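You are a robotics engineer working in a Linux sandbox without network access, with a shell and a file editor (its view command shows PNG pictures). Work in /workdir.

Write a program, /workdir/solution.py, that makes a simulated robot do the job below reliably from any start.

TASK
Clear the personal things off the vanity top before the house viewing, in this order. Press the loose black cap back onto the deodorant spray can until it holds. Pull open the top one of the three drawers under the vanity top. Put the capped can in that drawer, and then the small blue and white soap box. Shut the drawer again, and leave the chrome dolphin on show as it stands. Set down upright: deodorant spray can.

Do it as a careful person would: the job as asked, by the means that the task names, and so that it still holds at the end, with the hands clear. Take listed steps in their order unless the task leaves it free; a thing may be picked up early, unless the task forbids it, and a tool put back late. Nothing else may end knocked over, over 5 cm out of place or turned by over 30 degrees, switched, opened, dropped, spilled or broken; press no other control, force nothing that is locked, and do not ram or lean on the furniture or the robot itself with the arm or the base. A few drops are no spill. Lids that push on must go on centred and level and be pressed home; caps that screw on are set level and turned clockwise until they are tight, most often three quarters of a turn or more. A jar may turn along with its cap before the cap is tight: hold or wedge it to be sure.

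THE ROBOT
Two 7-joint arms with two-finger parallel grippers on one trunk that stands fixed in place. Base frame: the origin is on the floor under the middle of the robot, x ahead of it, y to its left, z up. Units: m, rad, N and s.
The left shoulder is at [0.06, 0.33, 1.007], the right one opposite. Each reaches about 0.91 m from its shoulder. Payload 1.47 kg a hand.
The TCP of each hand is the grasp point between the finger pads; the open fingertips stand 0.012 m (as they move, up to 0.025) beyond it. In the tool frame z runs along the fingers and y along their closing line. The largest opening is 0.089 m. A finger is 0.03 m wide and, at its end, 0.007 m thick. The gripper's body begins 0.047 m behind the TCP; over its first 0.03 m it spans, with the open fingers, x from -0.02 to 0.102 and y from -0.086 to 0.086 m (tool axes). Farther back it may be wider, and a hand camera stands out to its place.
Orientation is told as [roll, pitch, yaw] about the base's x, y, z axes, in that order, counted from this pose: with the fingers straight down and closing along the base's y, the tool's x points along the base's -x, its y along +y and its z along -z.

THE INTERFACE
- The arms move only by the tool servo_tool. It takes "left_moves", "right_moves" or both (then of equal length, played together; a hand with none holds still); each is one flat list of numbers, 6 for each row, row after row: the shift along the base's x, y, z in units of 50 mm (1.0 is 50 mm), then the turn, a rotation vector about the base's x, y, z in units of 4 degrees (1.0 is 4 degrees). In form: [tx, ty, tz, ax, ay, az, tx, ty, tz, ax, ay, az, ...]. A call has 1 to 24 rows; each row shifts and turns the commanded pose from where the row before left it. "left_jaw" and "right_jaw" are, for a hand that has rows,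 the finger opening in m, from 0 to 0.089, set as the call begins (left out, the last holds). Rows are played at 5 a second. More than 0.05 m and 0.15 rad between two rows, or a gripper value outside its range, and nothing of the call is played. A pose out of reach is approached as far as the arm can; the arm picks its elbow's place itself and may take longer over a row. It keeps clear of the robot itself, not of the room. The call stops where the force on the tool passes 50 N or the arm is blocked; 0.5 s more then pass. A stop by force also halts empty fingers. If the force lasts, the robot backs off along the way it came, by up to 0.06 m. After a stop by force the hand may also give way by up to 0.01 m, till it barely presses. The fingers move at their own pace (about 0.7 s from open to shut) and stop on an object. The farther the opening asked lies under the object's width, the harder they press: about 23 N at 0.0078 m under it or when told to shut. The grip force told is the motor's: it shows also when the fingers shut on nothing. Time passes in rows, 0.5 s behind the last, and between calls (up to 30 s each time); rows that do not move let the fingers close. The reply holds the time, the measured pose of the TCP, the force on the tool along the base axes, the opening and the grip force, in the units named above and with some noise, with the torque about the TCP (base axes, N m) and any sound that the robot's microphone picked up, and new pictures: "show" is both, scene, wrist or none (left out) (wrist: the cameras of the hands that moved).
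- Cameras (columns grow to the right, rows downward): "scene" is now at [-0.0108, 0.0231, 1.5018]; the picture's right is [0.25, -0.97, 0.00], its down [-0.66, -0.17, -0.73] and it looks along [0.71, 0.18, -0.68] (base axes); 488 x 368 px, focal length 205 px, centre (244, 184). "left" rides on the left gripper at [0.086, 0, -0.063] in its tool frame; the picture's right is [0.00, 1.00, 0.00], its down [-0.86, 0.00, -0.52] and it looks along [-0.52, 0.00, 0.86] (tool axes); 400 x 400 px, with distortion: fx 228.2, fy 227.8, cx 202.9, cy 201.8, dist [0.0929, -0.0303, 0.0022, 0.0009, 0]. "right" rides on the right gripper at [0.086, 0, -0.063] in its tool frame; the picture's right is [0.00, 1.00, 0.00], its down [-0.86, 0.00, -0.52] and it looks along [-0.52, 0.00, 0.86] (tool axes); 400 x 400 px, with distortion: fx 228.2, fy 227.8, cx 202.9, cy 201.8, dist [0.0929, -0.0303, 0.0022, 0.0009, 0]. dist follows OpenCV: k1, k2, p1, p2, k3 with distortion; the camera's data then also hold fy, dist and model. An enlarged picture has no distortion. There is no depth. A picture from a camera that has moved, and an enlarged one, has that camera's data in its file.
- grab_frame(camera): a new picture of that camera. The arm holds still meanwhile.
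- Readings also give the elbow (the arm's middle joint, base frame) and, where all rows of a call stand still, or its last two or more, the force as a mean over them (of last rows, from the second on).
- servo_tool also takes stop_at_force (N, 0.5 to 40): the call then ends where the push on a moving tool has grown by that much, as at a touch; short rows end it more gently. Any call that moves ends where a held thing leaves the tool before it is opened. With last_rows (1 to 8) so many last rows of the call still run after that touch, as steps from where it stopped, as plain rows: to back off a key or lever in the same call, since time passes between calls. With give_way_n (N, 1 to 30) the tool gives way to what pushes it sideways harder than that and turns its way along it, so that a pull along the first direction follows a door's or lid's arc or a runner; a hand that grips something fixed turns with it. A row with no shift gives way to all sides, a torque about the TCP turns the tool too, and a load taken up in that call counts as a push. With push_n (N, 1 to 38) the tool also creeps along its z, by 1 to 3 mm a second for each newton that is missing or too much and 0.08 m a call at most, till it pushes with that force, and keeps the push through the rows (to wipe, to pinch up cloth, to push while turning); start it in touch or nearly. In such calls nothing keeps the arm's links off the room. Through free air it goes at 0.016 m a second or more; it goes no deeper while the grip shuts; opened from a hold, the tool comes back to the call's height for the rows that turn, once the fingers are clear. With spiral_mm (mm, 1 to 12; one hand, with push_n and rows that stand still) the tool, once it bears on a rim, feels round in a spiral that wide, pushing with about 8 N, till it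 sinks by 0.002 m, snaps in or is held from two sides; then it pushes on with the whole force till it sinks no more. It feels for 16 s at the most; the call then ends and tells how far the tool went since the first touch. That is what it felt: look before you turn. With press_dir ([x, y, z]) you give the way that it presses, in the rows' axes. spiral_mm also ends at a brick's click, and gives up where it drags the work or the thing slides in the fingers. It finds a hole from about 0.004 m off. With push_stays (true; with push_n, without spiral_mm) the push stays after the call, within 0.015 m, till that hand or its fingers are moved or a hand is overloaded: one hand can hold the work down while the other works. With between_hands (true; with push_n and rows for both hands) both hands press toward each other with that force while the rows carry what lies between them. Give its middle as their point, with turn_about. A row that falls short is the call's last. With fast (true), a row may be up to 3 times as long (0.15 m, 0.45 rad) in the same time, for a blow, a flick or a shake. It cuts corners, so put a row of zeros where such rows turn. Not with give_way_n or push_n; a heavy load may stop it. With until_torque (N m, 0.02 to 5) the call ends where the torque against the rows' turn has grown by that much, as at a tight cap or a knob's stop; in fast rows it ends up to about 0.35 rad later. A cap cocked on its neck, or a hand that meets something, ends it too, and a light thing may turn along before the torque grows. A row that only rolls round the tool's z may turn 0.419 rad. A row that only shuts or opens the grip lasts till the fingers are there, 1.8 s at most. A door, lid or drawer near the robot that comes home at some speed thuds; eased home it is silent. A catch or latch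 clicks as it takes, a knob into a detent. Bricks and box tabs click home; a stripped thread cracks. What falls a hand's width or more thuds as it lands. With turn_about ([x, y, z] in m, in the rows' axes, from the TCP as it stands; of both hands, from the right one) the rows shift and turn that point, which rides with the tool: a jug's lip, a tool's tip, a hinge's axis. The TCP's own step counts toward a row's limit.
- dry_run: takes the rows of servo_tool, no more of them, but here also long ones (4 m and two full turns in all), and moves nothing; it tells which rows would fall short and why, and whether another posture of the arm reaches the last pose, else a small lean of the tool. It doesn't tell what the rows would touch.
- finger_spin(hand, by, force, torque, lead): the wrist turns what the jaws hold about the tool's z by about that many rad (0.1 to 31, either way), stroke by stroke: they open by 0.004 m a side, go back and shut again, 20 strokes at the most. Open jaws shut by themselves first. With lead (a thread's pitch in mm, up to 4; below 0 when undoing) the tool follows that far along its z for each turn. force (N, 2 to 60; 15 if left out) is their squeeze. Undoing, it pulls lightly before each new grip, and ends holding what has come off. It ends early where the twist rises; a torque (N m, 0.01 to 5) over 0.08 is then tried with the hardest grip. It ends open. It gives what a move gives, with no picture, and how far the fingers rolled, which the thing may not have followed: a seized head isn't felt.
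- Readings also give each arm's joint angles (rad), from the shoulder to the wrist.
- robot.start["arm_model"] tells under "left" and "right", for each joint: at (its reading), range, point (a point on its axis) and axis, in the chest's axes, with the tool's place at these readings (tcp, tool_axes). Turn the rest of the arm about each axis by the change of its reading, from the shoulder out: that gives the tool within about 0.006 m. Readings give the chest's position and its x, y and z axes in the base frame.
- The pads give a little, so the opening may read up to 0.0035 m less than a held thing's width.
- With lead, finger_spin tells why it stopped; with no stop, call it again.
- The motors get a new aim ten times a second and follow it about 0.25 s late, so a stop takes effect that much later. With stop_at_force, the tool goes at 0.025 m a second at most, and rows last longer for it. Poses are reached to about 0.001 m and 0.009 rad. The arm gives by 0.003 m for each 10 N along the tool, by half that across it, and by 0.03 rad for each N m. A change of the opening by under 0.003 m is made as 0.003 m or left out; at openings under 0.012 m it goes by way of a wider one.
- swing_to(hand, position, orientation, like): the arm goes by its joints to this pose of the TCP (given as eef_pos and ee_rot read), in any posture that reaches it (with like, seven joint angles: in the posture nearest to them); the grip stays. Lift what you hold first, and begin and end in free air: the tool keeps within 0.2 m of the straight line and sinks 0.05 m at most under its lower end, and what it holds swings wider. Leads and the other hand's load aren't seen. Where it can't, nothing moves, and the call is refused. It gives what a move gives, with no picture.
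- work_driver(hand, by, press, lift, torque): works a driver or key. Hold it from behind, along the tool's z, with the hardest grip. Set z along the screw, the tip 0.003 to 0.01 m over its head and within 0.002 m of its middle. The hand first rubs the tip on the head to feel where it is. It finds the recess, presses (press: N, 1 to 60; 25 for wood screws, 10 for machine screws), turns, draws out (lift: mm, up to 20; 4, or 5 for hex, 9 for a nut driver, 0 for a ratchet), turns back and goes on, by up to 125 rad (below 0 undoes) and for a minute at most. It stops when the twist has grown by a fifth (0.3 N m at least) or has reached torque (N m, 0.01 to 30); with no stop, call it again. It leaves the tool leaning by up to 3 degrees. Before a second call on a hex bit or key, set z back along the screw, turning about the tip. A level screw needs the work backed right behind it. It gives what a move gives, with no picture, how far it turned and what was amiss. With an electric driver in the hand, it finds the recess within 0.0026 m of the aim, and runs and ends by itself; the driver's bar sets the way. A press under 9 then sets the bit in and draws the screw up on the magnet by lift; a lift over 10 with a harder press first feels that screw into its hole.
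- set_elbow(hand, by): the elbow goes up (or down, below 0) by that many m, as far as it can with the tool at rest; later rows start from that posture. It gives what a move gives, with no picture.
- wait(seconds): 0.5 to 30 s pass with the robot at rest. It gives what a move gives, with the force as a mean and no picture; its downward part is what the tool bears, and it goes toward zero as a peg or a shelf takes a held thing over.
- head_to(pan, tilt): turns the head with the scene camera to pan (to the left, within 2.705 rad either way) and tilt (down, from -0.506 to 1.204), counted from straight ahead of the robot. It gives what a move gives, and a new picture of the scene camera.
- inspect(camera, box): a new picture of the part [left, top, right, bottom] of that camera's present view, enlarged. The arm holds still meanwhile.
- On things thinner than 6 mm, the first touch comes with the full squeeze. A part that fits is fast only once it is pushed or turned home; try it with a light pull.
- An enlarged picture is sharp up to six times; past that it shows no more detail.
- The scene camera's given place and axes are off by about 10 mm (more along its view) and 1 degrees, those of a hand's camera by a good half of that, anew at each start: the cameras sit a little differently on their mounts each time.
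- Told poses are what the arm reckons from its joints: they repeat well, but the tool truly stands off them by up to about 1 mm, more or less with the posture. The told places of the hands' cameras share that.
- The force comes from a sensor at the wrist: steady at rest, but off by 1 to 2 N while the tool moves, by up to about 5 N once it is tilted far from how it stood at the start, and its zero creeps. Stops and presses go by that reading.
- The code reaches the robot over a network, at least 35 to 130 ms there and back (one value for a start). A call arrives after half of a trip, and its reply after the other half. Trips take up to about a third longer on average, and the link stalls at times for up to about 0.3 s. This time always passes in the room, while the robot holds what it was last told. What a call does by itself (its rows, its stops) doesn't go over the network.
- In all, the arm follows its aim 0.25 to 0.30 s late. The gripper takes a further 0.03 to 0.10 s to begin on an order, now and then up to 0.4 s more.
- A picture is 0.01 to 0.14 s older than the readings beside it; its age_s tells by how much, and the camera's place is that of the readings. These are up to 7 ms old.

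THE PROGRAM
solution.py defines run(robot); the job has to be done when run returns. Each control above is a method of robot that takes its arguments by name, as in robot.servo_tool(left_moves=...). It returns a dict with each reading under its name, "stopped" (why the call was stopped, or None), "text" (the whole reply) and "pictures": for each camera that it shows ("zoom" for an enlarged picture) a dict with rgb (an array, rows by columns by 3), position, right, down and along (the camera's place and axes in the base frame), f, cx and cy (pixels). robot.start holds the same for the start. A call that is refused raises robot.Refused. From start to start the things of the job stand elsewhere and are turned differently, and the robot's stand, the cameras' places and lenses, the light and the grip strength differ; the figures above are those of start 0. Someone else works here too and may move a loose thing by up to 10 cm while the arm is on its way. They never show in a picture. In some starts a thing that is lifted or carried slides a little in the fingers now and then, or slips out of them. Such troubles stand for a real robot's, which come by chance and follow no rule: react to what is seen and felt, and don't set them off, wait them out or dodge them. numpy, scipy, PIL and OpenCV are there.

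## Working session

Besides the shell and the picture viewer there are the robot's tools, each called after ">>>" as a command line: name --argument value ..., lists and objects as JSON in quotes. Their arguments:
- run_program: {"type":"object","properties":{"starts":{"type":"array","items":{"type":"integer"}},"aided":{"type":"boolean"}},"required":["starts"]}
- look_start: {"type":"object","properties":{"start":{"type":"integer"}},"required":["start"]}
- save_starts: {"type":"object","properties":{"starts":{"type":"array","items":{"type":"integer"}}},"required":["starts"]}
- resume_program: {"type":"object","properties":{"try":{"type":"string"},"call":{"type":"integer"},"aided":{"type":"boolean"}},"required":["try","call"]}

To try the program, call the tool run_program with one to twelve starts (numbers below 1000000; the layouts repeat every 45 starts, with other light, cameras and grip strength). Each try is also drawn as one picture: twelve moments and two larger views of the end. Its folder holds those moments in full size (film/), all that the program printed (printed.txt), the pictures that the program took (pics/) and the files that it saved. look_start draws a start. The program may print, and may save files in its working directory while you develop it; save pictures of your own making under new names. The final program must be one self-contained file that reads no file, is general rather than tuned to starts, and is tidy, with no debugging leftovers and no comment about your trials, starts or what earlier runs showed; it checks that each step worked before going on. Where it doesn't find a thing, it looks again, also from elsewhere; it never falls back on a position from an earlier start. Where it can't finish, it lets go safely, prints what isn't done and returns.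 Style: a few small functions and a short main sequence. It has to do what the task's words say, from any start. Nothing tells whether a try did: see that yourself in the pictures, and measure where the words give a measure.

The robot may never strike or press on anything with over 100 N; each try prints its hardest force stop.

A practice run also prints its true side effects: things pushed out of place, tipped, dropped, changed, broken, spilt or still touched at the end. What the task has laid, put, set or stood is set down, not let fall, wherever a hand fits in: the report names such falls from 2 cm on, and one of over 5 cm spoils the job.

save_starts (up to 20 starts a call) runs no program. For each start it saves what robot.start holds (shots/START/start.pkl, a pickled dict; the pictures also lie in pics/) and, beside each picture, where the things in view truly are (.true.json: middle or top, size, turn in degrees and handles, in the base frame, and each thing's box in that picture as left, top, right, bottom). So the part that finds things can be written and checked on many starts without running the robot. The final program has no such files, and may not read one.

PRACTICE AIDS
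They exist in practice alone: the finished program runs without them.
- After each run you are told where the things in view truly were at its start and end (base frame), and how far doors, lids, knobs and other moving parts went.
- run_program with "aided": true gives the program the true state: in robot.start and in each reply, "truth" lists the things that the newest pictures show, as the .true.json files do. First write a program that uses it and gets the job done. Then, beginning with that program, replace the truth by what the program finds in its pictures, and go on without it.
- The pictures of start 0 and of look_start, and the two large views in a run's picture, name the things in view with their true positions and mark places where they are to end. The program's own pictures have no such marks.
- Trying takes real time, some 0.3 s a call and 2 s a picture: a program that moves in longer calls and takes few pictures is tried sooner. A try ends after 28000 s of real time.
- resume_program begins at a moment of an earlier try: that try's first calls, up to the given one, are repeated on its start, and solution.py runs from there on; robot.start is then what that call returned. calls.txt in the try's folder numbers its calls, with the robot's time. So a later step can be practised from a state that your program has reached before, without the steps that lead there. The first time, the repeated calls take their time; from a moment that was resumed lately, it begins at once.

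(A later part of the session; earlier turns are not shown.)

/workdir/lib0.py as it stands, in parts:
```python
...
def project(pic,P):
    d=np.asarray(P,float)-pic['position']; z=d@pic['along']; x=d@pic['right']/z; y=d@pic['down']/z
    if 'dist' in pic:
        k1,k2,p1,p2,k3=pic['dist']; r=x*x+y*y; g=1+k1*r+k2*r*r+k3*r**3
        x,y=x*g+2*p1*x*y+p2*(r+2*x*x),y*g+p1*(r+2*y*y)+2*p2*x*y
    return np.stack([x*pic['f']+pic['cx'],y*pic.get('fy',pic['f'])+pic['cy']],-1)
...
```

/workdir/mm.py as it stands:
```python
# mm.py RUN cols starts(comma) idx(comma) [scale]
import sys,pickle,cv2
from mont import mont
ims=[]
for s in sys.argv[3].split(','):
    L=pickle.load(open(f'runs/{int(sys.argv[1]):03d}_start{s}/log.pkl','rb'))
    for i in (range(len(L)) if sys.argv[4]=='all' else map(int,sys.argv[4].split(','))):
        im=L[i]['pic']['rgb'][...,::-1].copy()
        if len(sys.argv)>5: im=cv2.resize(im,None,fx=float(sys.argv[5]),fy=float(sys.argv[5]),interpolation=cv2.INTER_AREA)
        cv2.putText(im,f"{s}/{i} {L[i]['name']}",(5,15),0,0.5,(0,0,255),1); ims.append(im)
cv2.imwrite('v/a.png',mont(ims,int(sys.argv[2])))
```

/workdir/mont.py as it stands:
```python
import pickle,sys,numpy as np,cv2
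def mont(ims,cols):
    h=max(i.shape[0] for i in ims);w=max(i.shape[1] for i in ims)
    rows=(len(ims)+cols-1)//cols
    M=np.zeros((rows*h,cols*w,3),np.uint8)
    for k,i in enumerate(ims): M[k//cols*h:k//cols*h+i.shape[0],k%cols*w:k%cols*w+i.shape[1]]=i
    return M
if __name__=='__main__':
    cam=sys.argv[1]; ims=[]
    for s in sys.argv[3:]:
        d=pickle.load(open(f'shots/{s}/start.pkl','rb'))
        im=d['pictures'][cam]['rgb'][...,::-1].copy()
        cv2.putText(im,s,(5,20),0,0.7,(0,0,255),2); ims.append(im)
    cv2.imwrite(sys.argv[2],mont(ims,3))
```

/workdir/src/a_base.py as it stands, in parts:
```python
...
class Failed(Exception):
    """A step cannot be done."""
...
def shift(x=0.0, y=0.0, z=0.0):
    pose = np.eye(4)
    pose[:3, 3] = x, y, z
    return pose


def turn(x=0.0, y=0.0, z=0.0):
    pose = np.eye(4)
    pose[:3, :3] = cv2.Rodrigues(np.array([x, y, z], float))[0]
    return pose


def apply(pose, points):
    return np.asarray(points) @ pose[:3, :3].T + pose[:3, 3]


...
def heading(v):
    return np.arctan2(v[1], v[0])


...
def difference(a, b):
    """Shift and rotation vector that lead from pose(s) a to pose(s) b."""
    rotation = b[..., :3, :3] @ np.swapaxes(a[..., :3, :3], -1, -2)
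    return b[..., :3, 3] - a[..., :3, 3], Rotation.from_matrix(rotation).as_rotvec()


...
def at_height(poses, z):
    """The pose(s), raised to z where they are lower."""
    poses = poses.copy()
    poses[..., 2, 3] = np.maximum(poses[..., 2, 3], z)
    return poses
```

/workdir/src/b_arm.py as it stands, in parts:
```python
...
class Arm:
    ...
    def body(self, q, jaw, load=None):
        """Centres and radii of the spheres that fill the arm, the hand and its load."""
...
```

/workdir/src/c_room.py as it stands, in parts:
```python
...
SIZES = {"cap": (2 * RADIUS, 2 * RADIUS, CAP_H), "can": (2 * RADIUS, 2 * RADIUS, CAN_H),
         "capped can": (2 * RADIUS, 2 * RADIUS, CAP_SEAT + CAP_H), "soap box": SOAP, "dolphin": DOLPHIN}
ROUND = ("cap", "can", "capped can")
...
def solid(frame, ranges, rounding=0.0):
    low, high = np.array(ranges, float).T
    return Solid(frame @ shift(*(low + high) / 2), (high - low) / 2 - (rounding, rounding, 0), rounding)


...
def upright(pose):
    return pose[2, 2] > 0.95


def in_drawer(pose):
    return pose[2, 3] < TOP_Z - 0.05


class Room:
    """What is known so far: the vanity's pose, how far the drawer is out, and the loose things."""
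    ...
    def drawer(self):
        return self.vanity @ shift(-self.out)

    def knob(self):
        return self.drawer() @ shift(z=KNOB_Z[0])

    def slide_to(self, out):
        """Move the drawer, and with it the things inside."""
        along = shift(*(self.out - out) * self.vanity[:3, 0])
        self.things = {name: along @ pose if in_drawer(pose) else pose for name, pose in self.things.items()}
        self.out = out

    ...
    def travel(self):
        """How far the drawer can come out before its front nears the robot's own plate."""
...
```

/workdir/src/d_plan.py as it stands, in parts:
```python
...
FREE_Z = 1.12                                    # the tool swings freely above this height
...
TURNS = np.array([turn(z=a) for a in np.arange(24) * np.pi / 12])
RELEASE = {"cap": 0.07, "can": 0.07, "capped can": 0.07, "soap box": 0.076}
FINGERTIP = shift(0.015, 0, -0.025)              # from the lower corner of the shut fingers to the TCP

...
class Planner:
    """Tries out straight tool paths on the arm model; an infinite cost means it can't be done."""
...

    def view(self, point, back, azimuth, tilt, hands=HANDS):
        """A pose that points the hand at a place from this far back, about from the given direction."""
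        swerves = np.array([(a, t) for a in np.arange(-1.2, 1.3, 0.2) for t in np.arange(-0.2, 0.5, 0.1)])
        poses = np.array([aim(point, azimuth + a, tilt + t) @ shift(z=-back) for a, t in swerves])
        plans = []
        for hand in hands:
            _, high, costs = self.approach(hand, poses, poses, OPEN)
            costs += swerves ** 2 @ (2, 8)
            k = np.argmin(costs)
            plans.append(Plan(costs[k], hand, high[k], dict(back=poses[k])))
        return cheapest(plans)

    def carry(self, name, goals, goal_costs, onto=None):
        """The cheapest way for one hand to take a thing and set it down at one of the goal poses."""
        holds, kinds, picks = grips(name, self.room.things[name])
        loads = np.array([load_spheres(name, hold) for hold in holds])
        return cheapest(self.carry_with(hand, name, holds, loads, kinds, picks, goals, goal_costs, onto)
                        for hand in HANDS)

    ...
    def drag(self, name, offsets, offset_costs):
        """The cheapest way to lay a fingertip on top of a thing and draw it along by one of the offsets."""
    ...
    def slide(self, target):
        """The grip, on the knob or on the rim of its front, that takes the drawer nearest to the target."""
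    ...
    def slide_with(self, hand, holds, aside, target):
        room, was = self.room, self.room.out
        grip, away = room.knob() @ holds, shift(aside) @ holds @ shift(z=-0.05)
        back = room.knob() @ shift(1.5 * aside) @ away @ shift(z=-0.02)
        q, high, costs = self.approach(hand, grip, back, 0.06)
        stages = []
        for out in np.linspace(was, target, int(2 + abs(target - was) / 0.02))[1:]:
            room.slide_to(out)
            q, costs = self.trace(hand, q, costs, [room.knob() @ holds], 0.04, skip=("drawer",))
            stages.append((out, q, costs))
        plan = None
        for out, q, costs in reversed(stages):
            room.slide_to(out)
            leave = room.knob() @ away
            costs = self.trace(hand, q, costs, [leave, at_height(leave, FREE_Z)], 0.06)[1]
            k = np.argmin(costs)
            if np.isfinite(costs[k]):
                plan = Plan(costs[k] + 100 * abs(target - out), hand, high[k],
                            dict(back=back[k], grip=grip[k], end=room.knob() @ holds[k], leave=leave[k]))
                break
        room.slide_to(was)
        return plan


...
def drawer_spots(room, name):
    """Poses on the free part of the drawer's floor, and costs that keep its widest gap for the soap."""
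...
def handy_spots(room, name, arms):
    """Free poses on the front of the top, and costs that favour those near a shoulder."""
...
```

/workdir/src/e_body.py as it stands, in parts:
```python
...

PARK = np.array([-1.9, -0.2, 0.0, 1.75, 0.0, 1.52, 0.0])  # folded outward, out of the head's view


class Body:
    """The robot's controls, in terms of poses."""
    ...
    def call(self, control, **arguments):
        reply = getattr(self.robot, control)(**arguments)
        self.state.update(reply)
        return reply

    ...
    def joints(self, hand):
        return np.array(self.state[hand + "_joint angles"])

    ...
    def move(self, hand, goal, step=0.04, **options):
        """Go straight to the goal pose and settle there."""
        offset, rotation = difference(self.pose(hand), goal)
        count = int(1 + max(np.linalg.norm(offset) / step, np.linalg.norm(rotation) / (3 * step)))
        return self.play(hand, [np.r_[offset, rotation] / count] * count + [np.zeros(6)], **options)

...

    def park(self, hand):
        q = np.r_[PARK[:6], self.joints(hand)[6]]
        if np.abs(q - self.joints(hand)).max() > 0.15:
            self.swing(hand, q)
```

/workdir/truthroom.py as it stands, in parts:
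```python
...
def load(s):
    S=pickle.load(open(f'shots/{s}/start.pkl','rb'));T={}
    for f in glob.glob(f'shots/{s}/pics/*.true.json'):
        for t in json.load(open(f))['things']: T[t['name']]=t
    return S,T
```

```bash
cd /workdir && python - <<'EOF'
import pickle,numpy as np
L=pickle.load(open('runs/005_start0/log.pkl','rb'))
for i in(4,5,6,7):
    print({k:(np.round(v,3).tolist() if k not in('rgb','model') else '') for k,v in L[i]['pic'].items()})
L=pickle.load(open('runs/009_start0/log.pkl','rb'))
for i in (4,8): print(L[i]['truth'])
EOF
cat runs/009_start0/printed.txt | cut -c1-330; cat runs/009_start0/solution.py | tail -30
```

```text
{'position': [0.624, -0.149, 1.227], 'right': [0.299, -0.954, -0.002], 'down': [-0.895, -0.28, -0.348], 'along': [0.331, 0.106, -0.938], 'f': 228.2, 'cx': 202.9, 'cy': 201.8, 'fy': 227.8, 'dist': [0.093, -0.03, 0.002, 0.001, 0.0], 'model': '', 'age_s': 0.027, 'rgb': ''}
{'position': [0.624, -0.149, 1.227], 'right': [0.299, -0.954, -0.002], 'down': [-0.895, -0.28, -0.348], 'along': [0.331, 0.106, -0.938], 'f': 239.1, 'cx': 203.0, 'cy': 202.6, 'age_s': 0.04, 'rgb': ''}
{'position': [0.764, -0.069, 1.186], 'right': [0.299, -0.954, 0.001], 'down': [-0.893, -0.28, -0.352], 'along': [0.336, 0.104, -0.936], 'f': 228.2, 'cx': 202.9, 'cy': 201.8, 'fy': 227.8, 'dist': [0.093, -0.03, 0.002, 0.001, 0.0], 'model': '', 'age_s': 0.042, 'rgb': ''}
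{'position': [0.764, -0.069, 1.186], 'right': [0.299, -0.954, 0.001], 'down': [-0.893, -0.28, -0.352], 'along': [0.336, 0.104, -0.936], 'f': 465.2, 'cx': 205.7, 'cy': 301.5, 'age_s': 0.032, 'rgb': ''}
[{'name': 'deodorant can', 'centre': [0.84, -0.035, 0.927], 'size': [0.048, 0.048, 0.154], 'yaw': 92.0, 'tilt': 0, 'foot_top_z': [0.85, 1.004]}, {'name': 'vanity top drawer', 'centre': [0.793, 0.06, 0.638], 'handles': [[0.632, 0.06, 0.68]], 'moves': 'slides', 'axis': [-1.0, 0.0, 0.0], 'now': 0.0, 'shut_open': [0.0, 0.293]}, {'name': 'soap box', 'centre': [0.851, 0.136, 0.867], 'size': [0.092, 0.062, 0.034], 'yaw': 96.0, 'tilt': 0, 'foot_top_z': [0.85, 0.884]}, {'name': 'lid', 'centre': [0.781, -0.15, 1.041], 'size': [0.048, 0.048, 0.043], 'yaw': -180.0, 'tilt': 0, 'foot_top_z': [1.019, 1.062]}, {'name': 'chrome dolphin', 'centre': [0.973, -0.32, 0.918], 'size': [0.139, 0.064, 0.136], 'yaw': 180.0, 'tilt': 0, 'foot_top_z': [0.85, 0.986]}]
[{'name': 'deodorant can', 'centre': [0.841, -0.034, 0.927], 'size': [0.048, 0.048, 0.154], 'yaw': 97.0, 'tilt': 0, 'foot_top_z': [0.85, 1.004]}, {'name': 'vanity top drawer', 'centre': [0.793, 0.06, 0.638], 'handles': [[0.632, 0.06, 0.68]], 'moves': 'slides', 'axis': [-1.0, 0.0, 0.0], 'now': 0.0, 'shut_open': [0.0, 0.293]}, {'name': 'soap box', 'centre': [0.851, 0.136, 0.867], 'size': [0.092, 0.062, 0.034], 'yaw': 96.0, 'tilt': 0, 'foot_top_z': [0.85, 0.884]}, {'name': 'lid', 'centre': [0.841, -0.034, 0.994], 'size': [0.048, 0.048, 0.043], 'yaw': -175.0, 'tilt': 0, 'foot_top_z': [0.973, 1.016]}, {'name': 'chrome dolphin', 'centre': [0.973, -0.32, 0.918], 'size': [0.139, 0.064, 0.136], 'yaw': 180.0, 'tilt': 0, 'foot_top_z': [0.85, 0.986]}]
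 t 11.3 [0.7295, 0.0744, 0.9401] [3.127, 1.393, -0.812] F [-0.5, -0.2, 1.2] T [0.11, 0.12, 0.06] w 0.0888 0.1 q [2.475, -1.799, -1.82, 1.686, -1.206, -0.482, -0.618] None {}
 t 14.4 [0.7804, -0.1493, 1.0206] [0.004, 0.894, -2.839] F [-0.5, -0.2, 1.2] T [-0.02, 0.06, -0.01] w 0.0888 0.2 q [0.164, 0.461, 0.098, 1.714, 0.084, 0.079, -0.148] None {}
 t 16.0 [0.7794, -0.1505, 0.8807] [-0.005, 0.902, -2.847] F [-0.6, -0.4, 0.4] T [0.03, 0.0, 0.02] w 0.0888 0.1 q [0.115, 0.707, 0.162, 1.777, 0.072, -0.237, -0.185] None {}
grip t 17.6 [0.7794, -0.1507, 0.8806] [-0.005, 0.902, -2.847] F [-0.5, -0.2, 0.3] T [0.01, -0.01, 0.0] w 0.0456 21.4 q [0.115, 0.707, 0.162, 1.777, 0.072, -0.237, -0.185] None {}
 t 19.5 [0.7801, -0.1504, 1.0498] [-0.005, 0.901, -2.846] F [-0.8, 0.1, 0.4] T [-0.01, -0.01, -0.05] w 0.0456 22.2 q [0.15, 0.424, 0.112, 1.686, 0.079, 0.134, -0.14] None {}
    {'name': 'deodorant can', 'centre': [0.84, -0.035, 0.927], 'size': [0.048, 0.048, 0.154], 'yaw': 92.0, 'tilt': 0, 'foot_top_z': [0.85, 1.004]}
    {'name': 'lid', 'centre': [0.781, -0.15, 1.041], 'size': [0.048, 0.048, 0.043], 'yaw': -180.0, 'tilt': 0, 'foot_top_z': [1.019, 1.062]}
    {'name': 'chrome dolphin', 'centre': [0.973, -0.32, 0.918], 'size': [0.139, 0.064, 0.136], 'yaw': 180.0, 'tilt': 0, 'foot_top_z': [0.85, 0.986]}
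 t 21.1 [0.8405, -0.0357, 1.0503] [0.007, 0.901, -2.836] F [-0.9, -0.3, 0.8] T [0.0, 0.01, -0.01] w 0.0456 23.0 q [0.415, 0.785, -0.082, 1.101, -0.035, 0.358, 0.112] None {}
  stopped stopped in row 3 (right hand): the force on the tool changed by as much as was asked; the commanded pose now lies on the row's line, as far along as the tool got
touch t 24.3 [0.8398, -0.0349, 1.0045] [0.004, 0.902, -2.84] F [-0.8, -0.5, 1.1] T [0.01, 0.01, 0.0] w 0.0476 22.7 q [0.421, 0.819, -0.087, 1.182, -0.038, 0.244, 0.124] stopped in row 3 (right hand): the force on the tool changed by as much as was asked; the commanded pose now lies on the row's line, as far along as the tool got
    {'name': 'deodorant can', 'centre': [0.84, -0.035, 0.927], 'size': [0.048, 0.048, 0.154], 'yaw': 93.0, 'tilt': 0, 'foot_top_z': [0.85, 1.004]}
    {'name': 'lid', 'centre': [0.841, -0.035, 0.995], 'size': [0.048, 0.048, 0.043], 'yaw': -180.0, 'tilt': 0, 'foot_top_z': [0.974, 1.017]}
    {'name': 'chrome dolphin', 'centre': [0.973, -0.32, 0.918], 'size': [0.139, 0.064, 0.136], 'yaw': 180.0, 'tilt': 0, 'foot_top_z': [0.85, 0.986]}
push8 t 27.1 [0.8396, -0.0351, 1.0041] [0.002, 0.913, -2.84] F [-1.8, -0.8, 7.7] T [-0.02, 0.04, -0.02] w 0.0476 22.7 q [0.422, 0.817, -0.089, 1.192, -0.038, 0.225, 0.126] None {}
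, tilt: [-0.002, 0.752]
    {'name': 'deodorant can', 'centre': [0.84, -0.035, 0.927], 'size': [0.048, 0.048, 0.154], 'yaw': 93.0, 'tilt': 0, 'foot_top_z': [0.85, 1.004]}
    {'name': 'lid', 'centre': [0.841, -0.035, 0.995], 'size': [0.048, 0.048, 0.043], 'yaw': -180.0, 'tilt': 1, 'foot_top_z': [0.973, 1.017]}
    {'name': 'chrome dolphin', 'centre': [0.973, -0.32, 0.918], 'size': [0.139, 0.064, 0.136], 'yaw': 180.0, 'tilt': 0, 'foot_top_z': [0.85, 0.986]}
push15 t 29.8 [0.8401, -0.035, 1.0027] [0.003, 0.918, -2.838] F [-3.7, -1.7, 14.8] T [-0.06, 0.12, -0.01] w 0.0476 23.2 q [0.422, 0.82, -0.091, 1.194, -0.04, 0.215, 0.127] None {}
, tilt: [-0.002, 0.752]
heard: snap
    {'name': 'deodorant can', 'centre': [0.841, -0.035, 0.927], 'size': [0.048, 0.048, 0.154], 'yaw': 93.0, 'tilt': 0, 'foot_top_z': [0.85, 1.004]}
    {'name': 'lid', 'centre': [0.841, -0.035, 0.994], 'size': [0.048, 0.048, 0.043], 'yaw': -179.0, 'tilt': 0, 'foot_top_z': [0.973, 1.016]}
    {'name': 'chrome dolphin', 'centre': [0.973, -0.32, 0.918], 'size': [0.139, 0.064, 0.136], 'yaw': 180.0, 'tilt': 0, 'foot_top_z': [0.85, 0.986]}
push22 t 32.5 [0.8409, -0.0347, 1.0019] [0.005, 0.935, -2.838] F [-3.7, -2.0, 20.9] T [-0.07, -0.03, -0.06] w 0.0472 22.8 q [0.428, 0.824, -0.098, 1.203, -0.042, 0.187, 0.133] None {}
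, tilt: [-0.002, 0.752]
    {'name': 'deodorant can', 'centre': [0.841, -0.035, 0.927], 'size': [0.048, 0.048, 0.154], 'yaw': 94.0, 'tilt': 0, 'foot_top_z': [0.85, 1.004]}
    {'name': 'lid', 'centre': [0.842, -0.035, 0.994], 'size': [0.048, 0.048, 0.043], 'yaw': -179.0, 'tilt': 0, 'foot_top_z': [0.972, 1.016]}
    {'name': 'chrome dolphin', 'centre': [0.973, -0.32, 0.918], 'size': [0.139, 0.064, 0.136], 'yaw': 180.0, 'tilt': 0, 'foot_top_z': [0.85, 0.986]}
push30 t 35.2 [0.8418, -0.0338, 0.9675] [0.003, 0.933, -2.839] F [-1.4, -0.8, 19.3] T [-0.02, -0.01, -0.08] w 0.0472 22.4 q [0.431, 0.871, -0.105, 1.222, -0.042, 0.122, 0.141] None {}
, tilt: [-0.002, 0.752]
    {'name': 'deodorant can', 'centre': [0.841, -0.034, 0.927], 'size': [0.048, 0.048, 0.154], 'yaw': 97.0, 'tilt': 0, 'foot_top_z': [0.85, 1.004]}
    {'name': 'lid', 'centre': [0.841, -0.034, 0.994], 'size': [0.048, 0.048, 0.043], 'yaw': -175.0, 'tilt': 0, 'foot_top_z': [0.973, 1.016]}
    {'name': 'chrome dolphin', 'centre': [0.973, -0.32, 0.918], 'size': [0.139, 0.064, 0.136], 'yaw': 180.0, 'tilt': 0, 'foot_top_z': [0.85, 0.986]}
lift t 37.0 [0.8396, -0.0351, 0.9732] [0.005, 0.899, -2.836] F [-0.7, 0.0, -0.9] T [-0.02, -0.01, -0.03] w 0.0472 23.0 q [0.424, 0.852, -0.093, 1.211, -0.042, 0.185, 0.131] None {}
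    {'name': 'deodorant can', 'centre': [0.838, -0.036, 0.933], 'size': [0.048, 0.048, 0.154], 'yaw': 97.0, 'tilt': 1, 'foot_top_z': [0.856, 1.011]}
    {'name': 'lid', 'centre': [0.84, -0.035, 1.0], 'size': [0.048, 0.048, 0.043], 'yaw': -175.0, 'tilt': 2, 'foot_top_z': [0.977, 1.022]}
    {'name': 'chrome dolphin', 'centre': [0.973, -0.32, 0.918], 'size': [0.139, 0.064, 0.136], 'yaw': 180.0, 'tilt': 0, 'foot_top_z': [0.85, 0.986]}
  stopped stopped in row 1 (right hand): the force on the tool changed by as much as was asked; the commanded pose now lies on the row's line, as far along as the tool got
down t 38.5 [0.8414, -0.0335, 0.9677] [0.005, 0.904, -2.836] F [-0.8, -0.6, 0.6] T [0.06, -0.07, 0.03] w 0.0472 22.8 q [0.426, 0.867, -0.094, 1.204, -0.042, 0.169, 0.134] stopped in row 1 (right hand): the force on the tool changed by as much as was asked; the commanded pose now lies on the row's line, as far along as the tool g
    {'name': 'deodorant can', 'centre': [0.84, -0.034, 0.927], 'size': [0.048, 0.048, 0.154], 'yaw': 97.0, 'tilt': 1, 'foot_top_z': [0.85, 1.005]}
    {'name': 'lid', 'centre': [0.842, -0.034, 0.994], 'size': [0.048, 0.048, 0.043], 'yaw': -175.0, 'tilt': 2, 'foot_top_z': [0.972, 1.016]}
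    {'name': 'chrome dolphin', 'centre': [0.973, -0.32, 0.918], 'size': [0.139, 0.064, 0.136], 'yaw': 180.0, 'tilt': 0, 'foot_top_z': [0.85, 0.986]}
lift t 42.2 [0.7921, -0.0538, 1.0429] [0.002, 0.896, -2.838] F [-0.7, -0.2, -0.4] T [0.03, -0.08, -0.01] w 0.0884 0.1 q [0.44, 0.572, -0.099, 1.473, -0.054, 0.206, 0.127] None {}
    {'name': 'deodorant can', 'centre': [0.839, -0.035, 0.927], 'size': [0.048, 0.048, 0.154], 'yaw': 97.0, 'tilt': 0, 'foot_top_z': [0.85, 1.004]}
    {'name': 'lid', 'centre': [0.84, -0.034, 0.994], 'size': [0.048, 0.048, 0.043], 'yaw': -175.0, 'tilt': 0, 'foot_top_z': [0.973, 1.015]}
    {'name': 'chrome dolphin', 'centre': [0.973, -0.32, 0.918], 'size': [0.139, 0.064, 0.136], 'yaw': 180.0, 'tilt': 0, 'foot_top_z': [0.85, 0.986]}
    for t in o['truth']: 
        if 'foot_top_z' in t and 'soap' not in t['name']: print('   ',t)
def run(robot):
    b=Bot(robot)
    T={t['name']:t for t in robot.start['truth']}
    K=np.array(T['vanity top drawer']['handles'][0]);C=np.array(T['deodorant can']['centre']);Lid=K+[.148,-.21,.19]
    for h,sg in(('left',1),('right',-1)):
        arm=Arm(robot.start,h)
        p=np.array([0.45,sg*0.35,1.15]); R=tool(0,0.6)
        q,ok=arm.ik(p,R,[0,-0.3,0,1.7,0,1.0,0])
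        o=b.swing(h,p,R,q)
    o=b.call('head_to',pan=0.0,tilt=0.75)
    h='right';pi=np.pi
    R=tool(0.3,0.9)
    b.go('left',[0.73,0.075,0.94],tool(-0.8,1.75)); b.show('left')
    zoom_at(b,'left',C+[0,0,0.045],50,'can'); zoom_at(b,'left',C,90,'can')
    b.go(h,Lid+[0,0,0.15],R); b.show(h)
    b.go(h,Lid+[0,0,0.012],R); b.show(h); b.snap(h,'at')
    b.jaw(h,0.0,3); b.show(h,'grip'); b.snap(h,'grip')
    b.go(h,Lid+[0,0,0.18],R); b.show(h); b.snap(h,'lift'); truth(b)
    b.go(h,np.r_[C[:2],1.05],R); b.show(h); b.snap(h,'over');zoom_at(b,'left',C+[0,0,0.07],60,'over')
    b.go(h,np.r_[C[:2],0.97],R,stop_at_force=3); b.show(h,'touch');zoom_at(b,'left',C+[0,0,0.07],60,'touch'); truth(b)
    for f in (8,15,22,30):
        o=b.call('servo_tool',right_moves=[0.]*6*10,push_n=f,press_dir=[0,0,-1]); b.show(h,f'push{f}'); print(o['text'].split('head pan')[1][:300]);truth(b)
    zoom_at(b,'left',C+[0,0,0.07],60,'pressed')
    p,R=b.pose(h)
    b.go(h,p+[0,0,0.03]); b.show(h,'lift'); truth(b)
    b.go(h,p+[0,0,-0.01],stop_at_force=3); b.show(h,'down'); truth(b)
    b.jaw(h,0.089)
    b.go(h,p+[-0.05,-0.02,0.08]); b.show(h,'lift'); truth(b);zoom_at(b,'left',C+[0,0,0.045],50,'can');b.snap(h,'done')
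```

```bash
cd /workdir && python - <<'EOF'
s=open('src/d_plan.py').read()
s=s.replace('''        grip, away = room.knob() @ holds, shift(aside) @ holds @ shift(z=-0.05)
        back = room.knob() @ shift(1.5 * aside) @ away @ shift(z=-0.02)
''','''        away = shift(aside) @ holds @ shift(z=-0.045)
        grip, back = room.knob() @ holds, room.knob() @ away
''')
s=s.replace('''    def view(self, point''','''    def route(self, hand, first, last):
        """Postures to swing through: the direct way where it is clear, else round with the arm folded."""
        arm = self.arms[hand]
        crowding = self.crowding(hand, *arm.body(np.linspace(first, last, 40), OPEN), (), own=4)
        if crowding.max() <= crowding[[0, -1]].max() + 0.05:
            return [last]
        return [np.r_[first[0], FOLDED, first[6]], np.r_[last[0], FOLDED, last[6]], last]

    def view(self, point''')
s=s.replace('''FINGERTIP =''','''FOLDED = [-0.2, 0.0, 1.75, 0.0, 1.52]            # joints 2 to 6 with the hand close above the shoulder
FINGERTIP =''')
open('src/d_plan.py','w').write(s)
s=open('src/e_body.py').read()
s=s.replace('''PARK = np.array([-1.9, -0.2, 0.0, 1.75, 0.0, 1.52, 0.0])  # folded outward, out of the head's view


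''','')
s=s[:s.index('    def park')].rstrip()+'\n\n\n'
open('src/e_body.py','w').write(s)
EOF
cat > src/g_job.py <<'EOF'
# ---------------------------------------------------------------- the job

class Job:
    def __init__(self, robot):
        self.body, self.room = Body(robot), Room()
        self.plan, self.eyes = Planner(self.body.arms, self.room), Eyes(self.body, self.room)
        self.hand, self.held, self.hold = "right", None, None

    # -- getting about

    def go(self, goal, step=0.04, **options):
        """A straight move that must meet nothing and lose nothing."""
        stopped = self.body.move(self.hand, goal, step, **options)
        if self.held and self.body.width(self.hand) < 0.02:
            self.held = None
            raise Failed("a thing slipped out of the fingers")
        if stopped or gap(self.body.pose(self.hand), goal) > 0.008:
            raise Failed(stopped or "a move fell short")

    def lower(self, pose, above, below):
        """Sink from above the pose to the first touch; returns how far over the pose that was."""
        self.go(shift(z=above) @ pose, 0.02)
        touched = self.body.move(self.hand, shift(z=-below) @ pose, 0.003, stop_at_force=2.5)
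        return self.body.pose(self.hand)[2, 3] - pose[2, 3] if touched else -np.inf

    def rise(self):
        pose = self.body.pose(self.hand)
        if pose[2, 3] < FREE_Z - 0.01:
            self.body.move(self.hand, at_height(pose, FREE_Z))

    def swing(self, hand, q):
        first = self.body.joints(hand)
        for posture in self.plan.route(hand, first, q) if self.room.vanity is not None else [q]:
            self.body.swing(hand, posture)

    def park(self, hand):
        if self.body.joints(hand)[0] > -1.6:
            self.swing(hand, np.r_[-1.9, FOLDED, self.body.joints(hand)[6]])

    def arrive(self, plan, jaw=OPEN):
        """Bring the plan's hand to its first pose, with the other arm out of the way."""
        if plan is None:
            raise Failed("no way to reach it was found")
        self.rise()
        self.hand = plan.hand
        self.park(HANDS[plan.hand == "left"])
        self.swing(plan.hand, plan.posture)
        self.go(plan.poses["back"], **{plan.hand + "_jaw": jaw})

    def let_go(self):
        """Set down what is held, free the fingers and raise the hand."""
        pose = self.body.pose(self.hand)
        if self.held:
            self.body.move(self.hand, shift(z=FLOOR_Z - pose[2, 3]) @ pose, 0.004, stop_at_force=2.5)
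            self.held = None
        if self.body.state[self.hand + "_finger_force"] > 5 and self.body.width(self.hand) > 0.005:
            self.body.grip(self.hand, min(self.body.width(self.hand) + 0.02, OPEN))
        pose = self.body.pose(self.hand)
        if pose[2, 3] < 1.05 and not self.room.inside(pose):
            self.body.move(self.hand, pose @ shift(z=-0.05), 0.02)
        self.rise()

    # -- looking

    def find_vanity(self):
        for hand in HANDS:
            self.park(hand)
        self.eyes.find_vanity()
        room = self.room
        self.arrive(self.plan.view(room.knob()[:3, 3], 0.4, room.ahead(), 0.6))
        self.eyes.measure_drawer(self.hand)

    def survey(self, *needed):
        """Look over the top, from other sides too, until the needed things have been seen."""
        for y, swerve in ((-0.13, 0.0), (0.05, -0.5), (-0.3, 0.5)):
            point = apply(self.room.vanity, (0.2, y, TOP_Z))
            self.arrive(self.plan.view(point, 0.5, self.room.ahead() + swerve, 0.6))
            self.eyes.survey(self.hand)
            if all(name in self.room.things for name in needed):
                return
        raise Failed("not found: " + ", ".join(set(needed) - set(self.room.things)))

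    def look_in_drawer(self):
        point = apply(self.room.drawer(), (0.03 + self.room.out / 2, 0, FLOOR_Z))
        self.arrive(self.plan.view(point, 0.55, self.room.ahead(), 0.35))
        self.eyes.survey_drawer(self.hand)

    # -- handling

    def take(self, name, plan):
        """Close in on a thing, looking at it on the way, grip it and lift it."""
        hold = np.linalg.inv(self.room.things[name]) @ plan.poses["pick"]
        self.arrive(plan)
        self.go(self.eyes.track(self.hand, name) @ hold @ shift(z=-0.06), 0.02)
        self.go(self.eyes.track(self.hand, name) @ hold, 0.01, stop_at_force=4)
        self.eyes.track(self.hand, name)
        across = np.abs(hold[:3, 1]) @ SIZES[name] if name not in ROUND else 2 * RADIUS
        if abs(self.body.grip(self.hand, 0.0) + 0.002 - across) > 0.007:
            raise Failed(f"the fingers did not close on the {name}")
        self.held, self.hold = name, hold
        self.go(at_height(self.body.pose(self.hand), plan.poses["lift"][2, 3]), 0.02)

    def bring(self, name, plan):
        """Carry a thing to the plan's goal and set it down there."""
        self.take(name, plan)
        self.go(plan.poses["over"], 0.025)
        self.hold = self.eyes.in_hand(self.hand, name, self.hold)
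        height = self.lower(plan.poses["goal"] @ self.hold, 0.02, 0.015)
        print('  touch', name, round(height, 4))
        if abs(height) > 0.008:
            raise Failed(f"the {name} did not come down where it should")
        self.body.grip(self.hand, RELEASE[name])
        self.room.things[name], self.held = plan.poses["goal"], None
        self.go(plan.poses["leave"], 0.02)
        self.go(at_height(plan.poses["leave"], plan.poses["leave"][2, 3] + 0.1), 0.02)
        self.rise()

    def touch_top(self, name, plan):
        """Lay the shut fingertips on top of a thing."""
        hold = np.linalg.inv(self.room.things[name]) @ plan.poses["touch"]
        self.arrive(plan)
        touch = self.eyes.track(self.hand, name) @ hold
        self.body.grip(self.hand, 0.0)
        height = self.lower(touch, 0.02, 0.01)
        print('  touch top', name, round(height, 4))
        if abs(height) > 0.01:
            raise Failed(f"the fingers did not meet the {name}")

    def bring_near(self, name):
        """Set or draw a thing to a handier place on the top."""
        goals, costs = handy_spots(self.room, name, self.body.arms)
        plan = self.plan.carry(name, goals, costs)
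        if name != "soap box" or plan and plan.cost < 4:
            return self.bring(name, plan)
        plan = self.plan.drag(name, goals[::6, :3, 3] - self.room.things[name][:3, 3], costs[::6])
        self.touch_top(name, plan)
        end = shift(*difference(plan.poses["touch"], plan.poses["end"])[0]) @ self.body.pose(self.hand)
        self.body.move(self.hand, end, 0.008, push_n=5, press_dir=[0, 0, -1])
        self.rise()

    def slide_drawer(self, target):
        """One stroke of the drawer toward the target."""
        plan = self.plan.slide(target)
        self.arrive(plan, 0.06)
        self.go(plan.poses["grip"], 0.01, stop_at_force=6)
        width = self.body.grip(self.hand, 0.0)
        if not 0.012 < width < 0.036:
            raise Failed("the fingers did not close on the drawer")
        first = self.body.pose(self.hand)
        stroke = shift(*difference(plan.poses["grip"], plan.poses["end"])[0])
        self.body.move(self.hand, stroke @ first, 0.01, give_way_n=5)
        if self.room.out + self.room.pulled(first, self.body.pose(self.hand)) < 0.02:
            home = shift(*0.025 * self.room.vanity[:3, 0]) @ self.body.pose(self.hand)
            self.body.move(self.hand, home, 0.003, stop_at_force=6)
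        last = self.body.pose(self.hand)
        self.room.slide_to(self.room.out + self.room.pulled(first, last))
        print('  slide', width, round(self.room.out, 4), self.body.width(self.hand), self.body.state['stopped'])
        self.body.grip(self.hand, 0.06)
        self.go(last @ np.linalg.inv(plan.poses["end"]) @ plan.poses["leave"], 0.02)
        self.rise()

    # -- the steps; each looks first, and returns True once it sees its part done

    def cap_can(self):
        things = self.room.things
        self.survey()
        if "capped can" in things:
            return True
        if "cap" not in things or "can" not in things:
            self.survey("cap", "can")
        plan = self.plan.carry("cap", things["can"] @ shift(z=CAP_SEAT) @ TURNS, np.zeros(len(TURNS)), "can")
        if plan is None or not upright(things["can"]):
            return self.bring_near("can")
        seat = np.linalg.inv(things["can"]) @ plan.poses["goal"]
        self.take("cap", plan)
        self.go(plan.poses["near"], 0.03)
        self.hold = self.eyes.in_hand(self.hand, "cap", self.hold)
        place = self.eyes.track(self.hand, "can") @ seat @ self.hold
        self.go(at_height(place, plan.poses["over"][2, 3]), 0.02)
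        height = self.lower(place, 0.04, 0.01)
        if abs(height) > 0.009:
            raise Failed("the cap did not come down on the can")
        reply = self.body.call("servo_tool", **{self.hand + "_moves": [0.0] * 60}, push_n=17, press_dir=[0, 0, -1])
        print('  press', round(height, 4), round(self.body.pose(self.hand)[2, 3] - place[2, 3], 4), 'snap' in reply['text'], self.body.state[self.hand+'_force'], self.body.state[self.hand+'_finger_force'])
        self.body.grip(self.hand, RELEASE["cap"])
        self.held = None
        things["capped can"] = things.pop("can")
        del things["cap"]
        self.go(self.body.pose(self.hand) @ shift(z=-0.07), 0.02)

    def open_drawer(self):
        if self.room.out > self.room.travel() - 0.012:
            return True
        self.slide_drawer(self.room.travel())

    def stow(self, name):
        self.look_in_drawer()
        pose = self.room.things.get(name)
        if pose is not None and in_drawer(pose) and (upright(pose) or name == "soap box"):
            return True
        if pose is None or not in_drawer(pose):
            self.survey(name)
        plan = self.plan.carry(name, *drawer_spots(self.room, name))
        if plan is None or plan.cost > 4 and name == "soap box" and not self.tried:
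            self.tried = True
            return self.bring_near(name)
        self.bring(name, plan)

    def shut_drawer(self):
        if self.room.out < 0.005:
            return True
        self.slide_drawer(0.0)

    def attempt(self, step, *arguments):
        self.tried = False
        trouble = Failed("it did not work")
        for _ in range(8):
            try:
                if step(*arguments):
                    return
            except (Failed, self.body.robot.Refused) as error:
                trouble = error
                print('  trouble:', error, self.body.state['t'])
                self.let_go()
        raise Failed(trouble)


def run(robot):
    job = Job(robot)
    steps = [("find the vanity", lambda: job.find_vanity() or True), ("cap the can", job.cap_can), ("open the drawer", job.open_drawer),
             ("put the can in", job.stow, "capped can"), ("put the soap box in", job.stow, "soap box"),
             ("shut the drawer", job.shut_drawer)]
    for done, (what, *step) in enumerate(steps):
        try:
            job.attempt(*step)
        except Failed as trouble:
            print(f"Not done ({trouble}):", ", ".join(step[0] for step in steps[done:]))
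            return
    job.rise()
EOF
python - <<'EOF'
s=open('/workdir/src/c_room.py').read()
s=s.replace('''    def slide_to(self''','''    def ahead(self):
        return heading(self.vanity[:3, 0])

    def inside(self, pose):
        """Whether a pose lies in the drawer, behind its front."""
        x, y, z = apply(np.linalg.inv(self.drawer()), pose[:3, 3])
        return x > 0.06 and abs(y) < 0.18 and z < TOP_Z

    def pulled(self, first, last):
        """How far a move from one pose to another has drawn the drawer out."""
        return (first - last)[:3, 3] @ self.vanity[:3, 0]

    def slide_to(self''')
open('/workdir/src/c_room.py','w').write(s)
EOF
cat > stub_eyes.py <<'EOF'
import pickle
NAMES={'lid':'cap','deodorant can':'can','soap box':'soap box','chrome dolphin':'dolphin'}
class Eyes:
    def __init__(s,body,room):
        s.body,s.room,s.log=body,room,[]
        s.pan=None
    def keep(s,name,cam,o,**extra):
        s.log.append(dict(name=name,cam=cam,pic=o['pictures'].get('zoom') or o['pictures'][cam],state={k:v for k,v in s.body.state.items() if k not in('pictures','text','truth')},truth=o.get('truth'),
            vanity=s.room.vanity,out=s.room.out,things=dict(s.room.things),**extra))
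        return s.log[-1]
    def save(s): pickle.dump(s.log,open('log.pkl','wb'))
    def look(s,name,hand,points=None,**extra):
        box=[0,0,400,400]
        if points is not None:
            cam=s.body.pose(hand)@shift(.086,0,-.063)@turn(y=-np.arctan2(.5178,.8555))@turn(z=np.pi/2)
            p=apply(np.linalg.inv(cam),points);u=p[:,:2]/p[:,2:]*228+(203,202)
            half=min(np.ptp(u,axis=0).max()/2,200);m=np.clip((u.min(0)+u.max(0))/2,half,400-half)
            box=np.r_[m-half,m+half].round().astype(int).tolist()
        return s.keep(name,hand,s.body.call('inspect',camera=hand,box=box),**extra)
    def poses(s,l):
        T={}
        for t in l['truth']:
            if t['name'] in NAMES:
                n=NAMES[t['name']];P=shift(*t['centre'])@turn(z=np.radians(t['yaw']))
                if t['tilt']>20: print('  TILTED',t)
                T[n]=P@shift(z=-SIZES[n][2]/2)
        if 'cap' in T and 'can' in T and gap(T['can']@shift(z=CAP_SEAT),T['cap'])<.006:
            T['capped can']=T.pop('can');del T['cap']
        elif 'can' in T and 'capped can' in s.room.things and 'cap' not in T: T['capped can']=T.pop('can')
        return T
    def find_vanity(s):
        d=[t for t in s.body.robot.start['truth'] if t['name']=='vanity top drawer'][0]
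        s.room.vanity=shift(*d['handles'][0][:2])@turn(z=heading(-np.array(d['axis'])))
        p=s.keep('wide','scene',s.body.call('head_to',pan=-.22,tilt=.8))['pic']
        from lib0 import project
        u=project(p,apply(s.room.vanity,(0,0,.52)));m=np.clip(u,(60,45),(428,323))
        s.keep('K','scene',s.body.call('inspect',camera='scene',box=np.r_[m-(60,45),m+(60,45)].round().astype(int).tolist()))
    def measure_drawer(s,hand):
        s.look('front',hand);s.look('frontz',hand,apply(s.room.drawer(),[(0,y,z) for y in(-.25,.25) for z in(.5,.85)]))
    def survey(s,hand):
        T={}
        s.look('survey',hand)
        for ys in((-.55,-.08),(-.18,.29)):
            T.update(s.poses(s.look('surveyz',hand,apply(s.room.vanity,[(x,y,.87) for x in(0,.42) for y in ys]))))
        T={n:p for n,p in T.items() if not in_drawer(p)}
        for n in list(s.room.things):
            if not in_drawer(s.room.things[n]): del s.room.things[n]
        s.room.things.update(T)
    def survey_drawer(s,hand):
        l=s.look('drawer',hand,apply(s.room.drawer(),[(x,y,z) for x in(0,s.room.out) for y in(-.22,.22) for z in(.6,.78)]))
        for n in list(s.room.things):
            if in_drawer(s.room.things[n]): T=s.poses(l);s.room.things[n]=T.get(n,s.room.things[n])
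        D=np.linalg.inv(s.room.drawer())
        B=[D@shift(*t['centre'][:2],FLOOR_Z)@turn(z=np.radians(t['yaw'])) for t in l['truth'] if t['name'].startswith('makeup')]
        if not s.room.brushes: print('  brushes',[(b[:2,3].round(3).tolist(),round(heading(b[:3,0]),2)) for b in B])
        if B or not s.room.brushes: s.room.brushes=[solid(b,((-.087,.087),(-.016,.016),(0,.031))) for b in B]
    def track(s,hand,name):
        T=s.poses(s.look('track '+name,hand))
        if name not in T: raise Failed('lost '+name)
        old=s.room.things[name];new=T[name]
        if name in ROUND: new=shift(*(new-old)[:3,3])@old
        s.room.things[name]=new
        if gap(old,new)>.02: raise Failed(f'{name} was moved {(new-old)[:3,3].round(3)} tcp {gap(s.body.pose(hand),old):.3f}')
        return new
    def in_hand(s,hand,name,hold):
        l=s.look('held '+name,hand,hold=hold);T=s.poses(l)
        if name not in T: print('  held not in truth');return hold
        want=s.body.pose(hand)@np.linalg.inv(hold);d=(T[name]-want)[:3,3]
        tl=[t['tilt'] for t in l['truth'] if NAMES.get(t['name'])==name.replace('capped ','')]
        print('  held',name,(d@s.body.pose(hand)[:3,:3]*1e3).round(1),tl)
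        return np.linalg.inv(shift(*d)@want)@s.body.pose(hand)
EOF
cat > solution.py <<'EOF'
import sys,time,traceback
sys.path.insert(0,'/workdir')
exec(''.join(open(f'/workdir/src/{f}.py').read() for f in('a_base','b_arm','c_room','d_plan','e_body'))+open('/workdir/stub_eyes.py').read()+open('/workdir/src/g_job.py').read())
_run=run;_init=Eyes.__init__;E=[]
def init(s,*a): _init(s,*a);E.append(s)
Eyes.__init__=init
def run(robot):
    try: _run(robot)
    except Exception: traceback.print_exc(file=sys.stdout)
    E[0].save()
EOF
```

```text
(no output)
```

>>> run_program --starts '[1,4]' --aided true

```text
start 1: the program ran to its end; ended at 254 s after 228 calls; force stops 0; side effects: none; picture: runs/014_start1/film.png
truly, at the start (base frame, m): deodorant can middle [0.66, -0.103, 0.927], turned 171.0 degrees; vanity top drawer middle [0.793, 0.06, 0.638], slid to 0.0 (shut 0.0, open 0.293); soap box middle [0.792, 0.146, 0.867], turned -139.0 degrees; window basin hot tap middle [0.405, -0.878, 0.919], turned to 0.0 degrees (shut 0.0, open 90.0)
truly, at the end (base frame, m): deodorant can middle [0.66, -0.103, 0.927], turned 171.0 degrees; vanity top drawer middle [0.793, 0.06, 0.638], slid to 0.0 (shut 0.0, open 0.293); soap box middle [0.792, 0.146, 0.867], turned -139.0 degrees
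truly, parts that move: vanity top drawer slides from 0 (shut) to 293 (open) mm: 0 at the start, 0 to 0 on the way, 0 at the end; window basin hot tap turns from 0 (shut) to 90 (open) degrees: 0 at the start, 0 to 0 on the way, 0 at the end
  trouble: not found: cap 52.2
  trouble: not found: cap 84.1
  trouble: not found: cap 111.9
  trouble: not found: cap 141.6
  trouble: not found: cap 170.1
  trouble: not found: cap 198.2
  trouble: not found: cap 226.3
  trouble: not found: cap 254.1
Not done (not found: cap): cap the can, open the drawer, put the can in, put the soap box in, shut the drawer

start 4: the program ran to its end; ended at 285 s after 238 calls; force stops 0; side effects: none; picture: runs/014_start4/film.png
truly, at the start (base frame, m): deodorant can middle [0.815, 0.103, 0.927], turned -84.0 degrees; vanity top drawer middle [0.693, 0.06, 0.638], slid to 0.0 (shut 0.0, open 0.293); soap box middle [0.597, 0.109, 0.867], turned -15.0 degrees; lid middle [0.68, -0.15, 0.871], turned 180.0 degrees
truly, at the end (base frame, m): deodorant can middle [0.815, 0.103, 0.927], turned -84.0 degrees; vanity top drawer middle [0.693, 0.06, 0.638], slid to 0.0 (shut 0.0, open 0.293); soap box middle [0.597, 0.109, 0.867], turned -15.0 degrees; chrome dolphin middle [0.707, -0.32, 0.918], turned 180.0 degrees
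truly, parts that move: vanity top drawer slides from 0 (shut) to 293 (open) mm: 0 at the start, 0 to 0 on the way, 0 at the end; window basin hot tap turns from 0 (shut) to 90 (open) degrees: 0 at the start, 0 to 0 on the way, 0 at the end
  trouble: not found: cap 58.5
  trouble: not found: cap 91.5
  trouble: not found: cap 122.6
  trouble: not found: cap 153.2
  trouble: not found: cap 185.7
  trouble: not found: cap 219.6
  trouble: not found: cap 250.9
  trouble: not found: cap 285.0
Not done (not found: cap): cap the can, open the drawer, put the can in, put the soap box in, shut the drawer
```

```bash
cd /workdir; python mm.py 14 4 1 2,3,4,5,6,7,8,9,10,11,12,13; python - <<'EOF'
import pickle
L=pickle.load(open('/workdir/runs/014_start1/log.pkl','rb'))
for l in L[:13]: print(l['name'],round(l['pic']['f']),[t['name'] for t in l['truth']])
EOF
ls runs/014_start1/pics | head -20
```

```text
wide 191 ['deodorant can', 'vanity top drawer', 'soap box']
K 777 ['deodorant can', 'vanity top drawer', 'soap box']
front 239 ['deodorant can', 'vanity top drawer', 'soap box', 'lid']
frontz 239 ['deodorant can', 'vanity top drawer', 'soap box', 'lid']
survey 239 ['deodorant can', 'vanity top drawer', 'soap box']
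surveyz 438 ['deodorant can', 'vanity top drawer', 'soap box']
surveyz 442 ['deodorant can', 'vanity top drawer', 'soap box']
survey 239 ['deodorant can', 'vanity top drawer', 'soap box']
surveyz 438 ['deodorant can', 'vanity top drawer', 'soap box']
surveyz 440 ['deodorant can', 'vanity top drawer', 'soap box']
survey 239 ['deodorant can', 'vanity top drawer', 'soap box']
surveyz 347 ['deodorant can', 'vanity top drawer', 'soap box']
surveyz 341 ['deodorant can', 'vanity top drawer', 'soap box']
000_left.json
000_left.png
000_right.json
000_right.png
000_scene.json
000_scene.png
007_scene.json
007_scene.png
008_zoom.json
008_zoom.png
014_zoom.json
014_zoom.png
015_zoom.json
015_zoom.png
020_zoom.json
020_zoom.png
021_zoom.json
021_zoom.png
022_zoom.json
022_zoom.png
```

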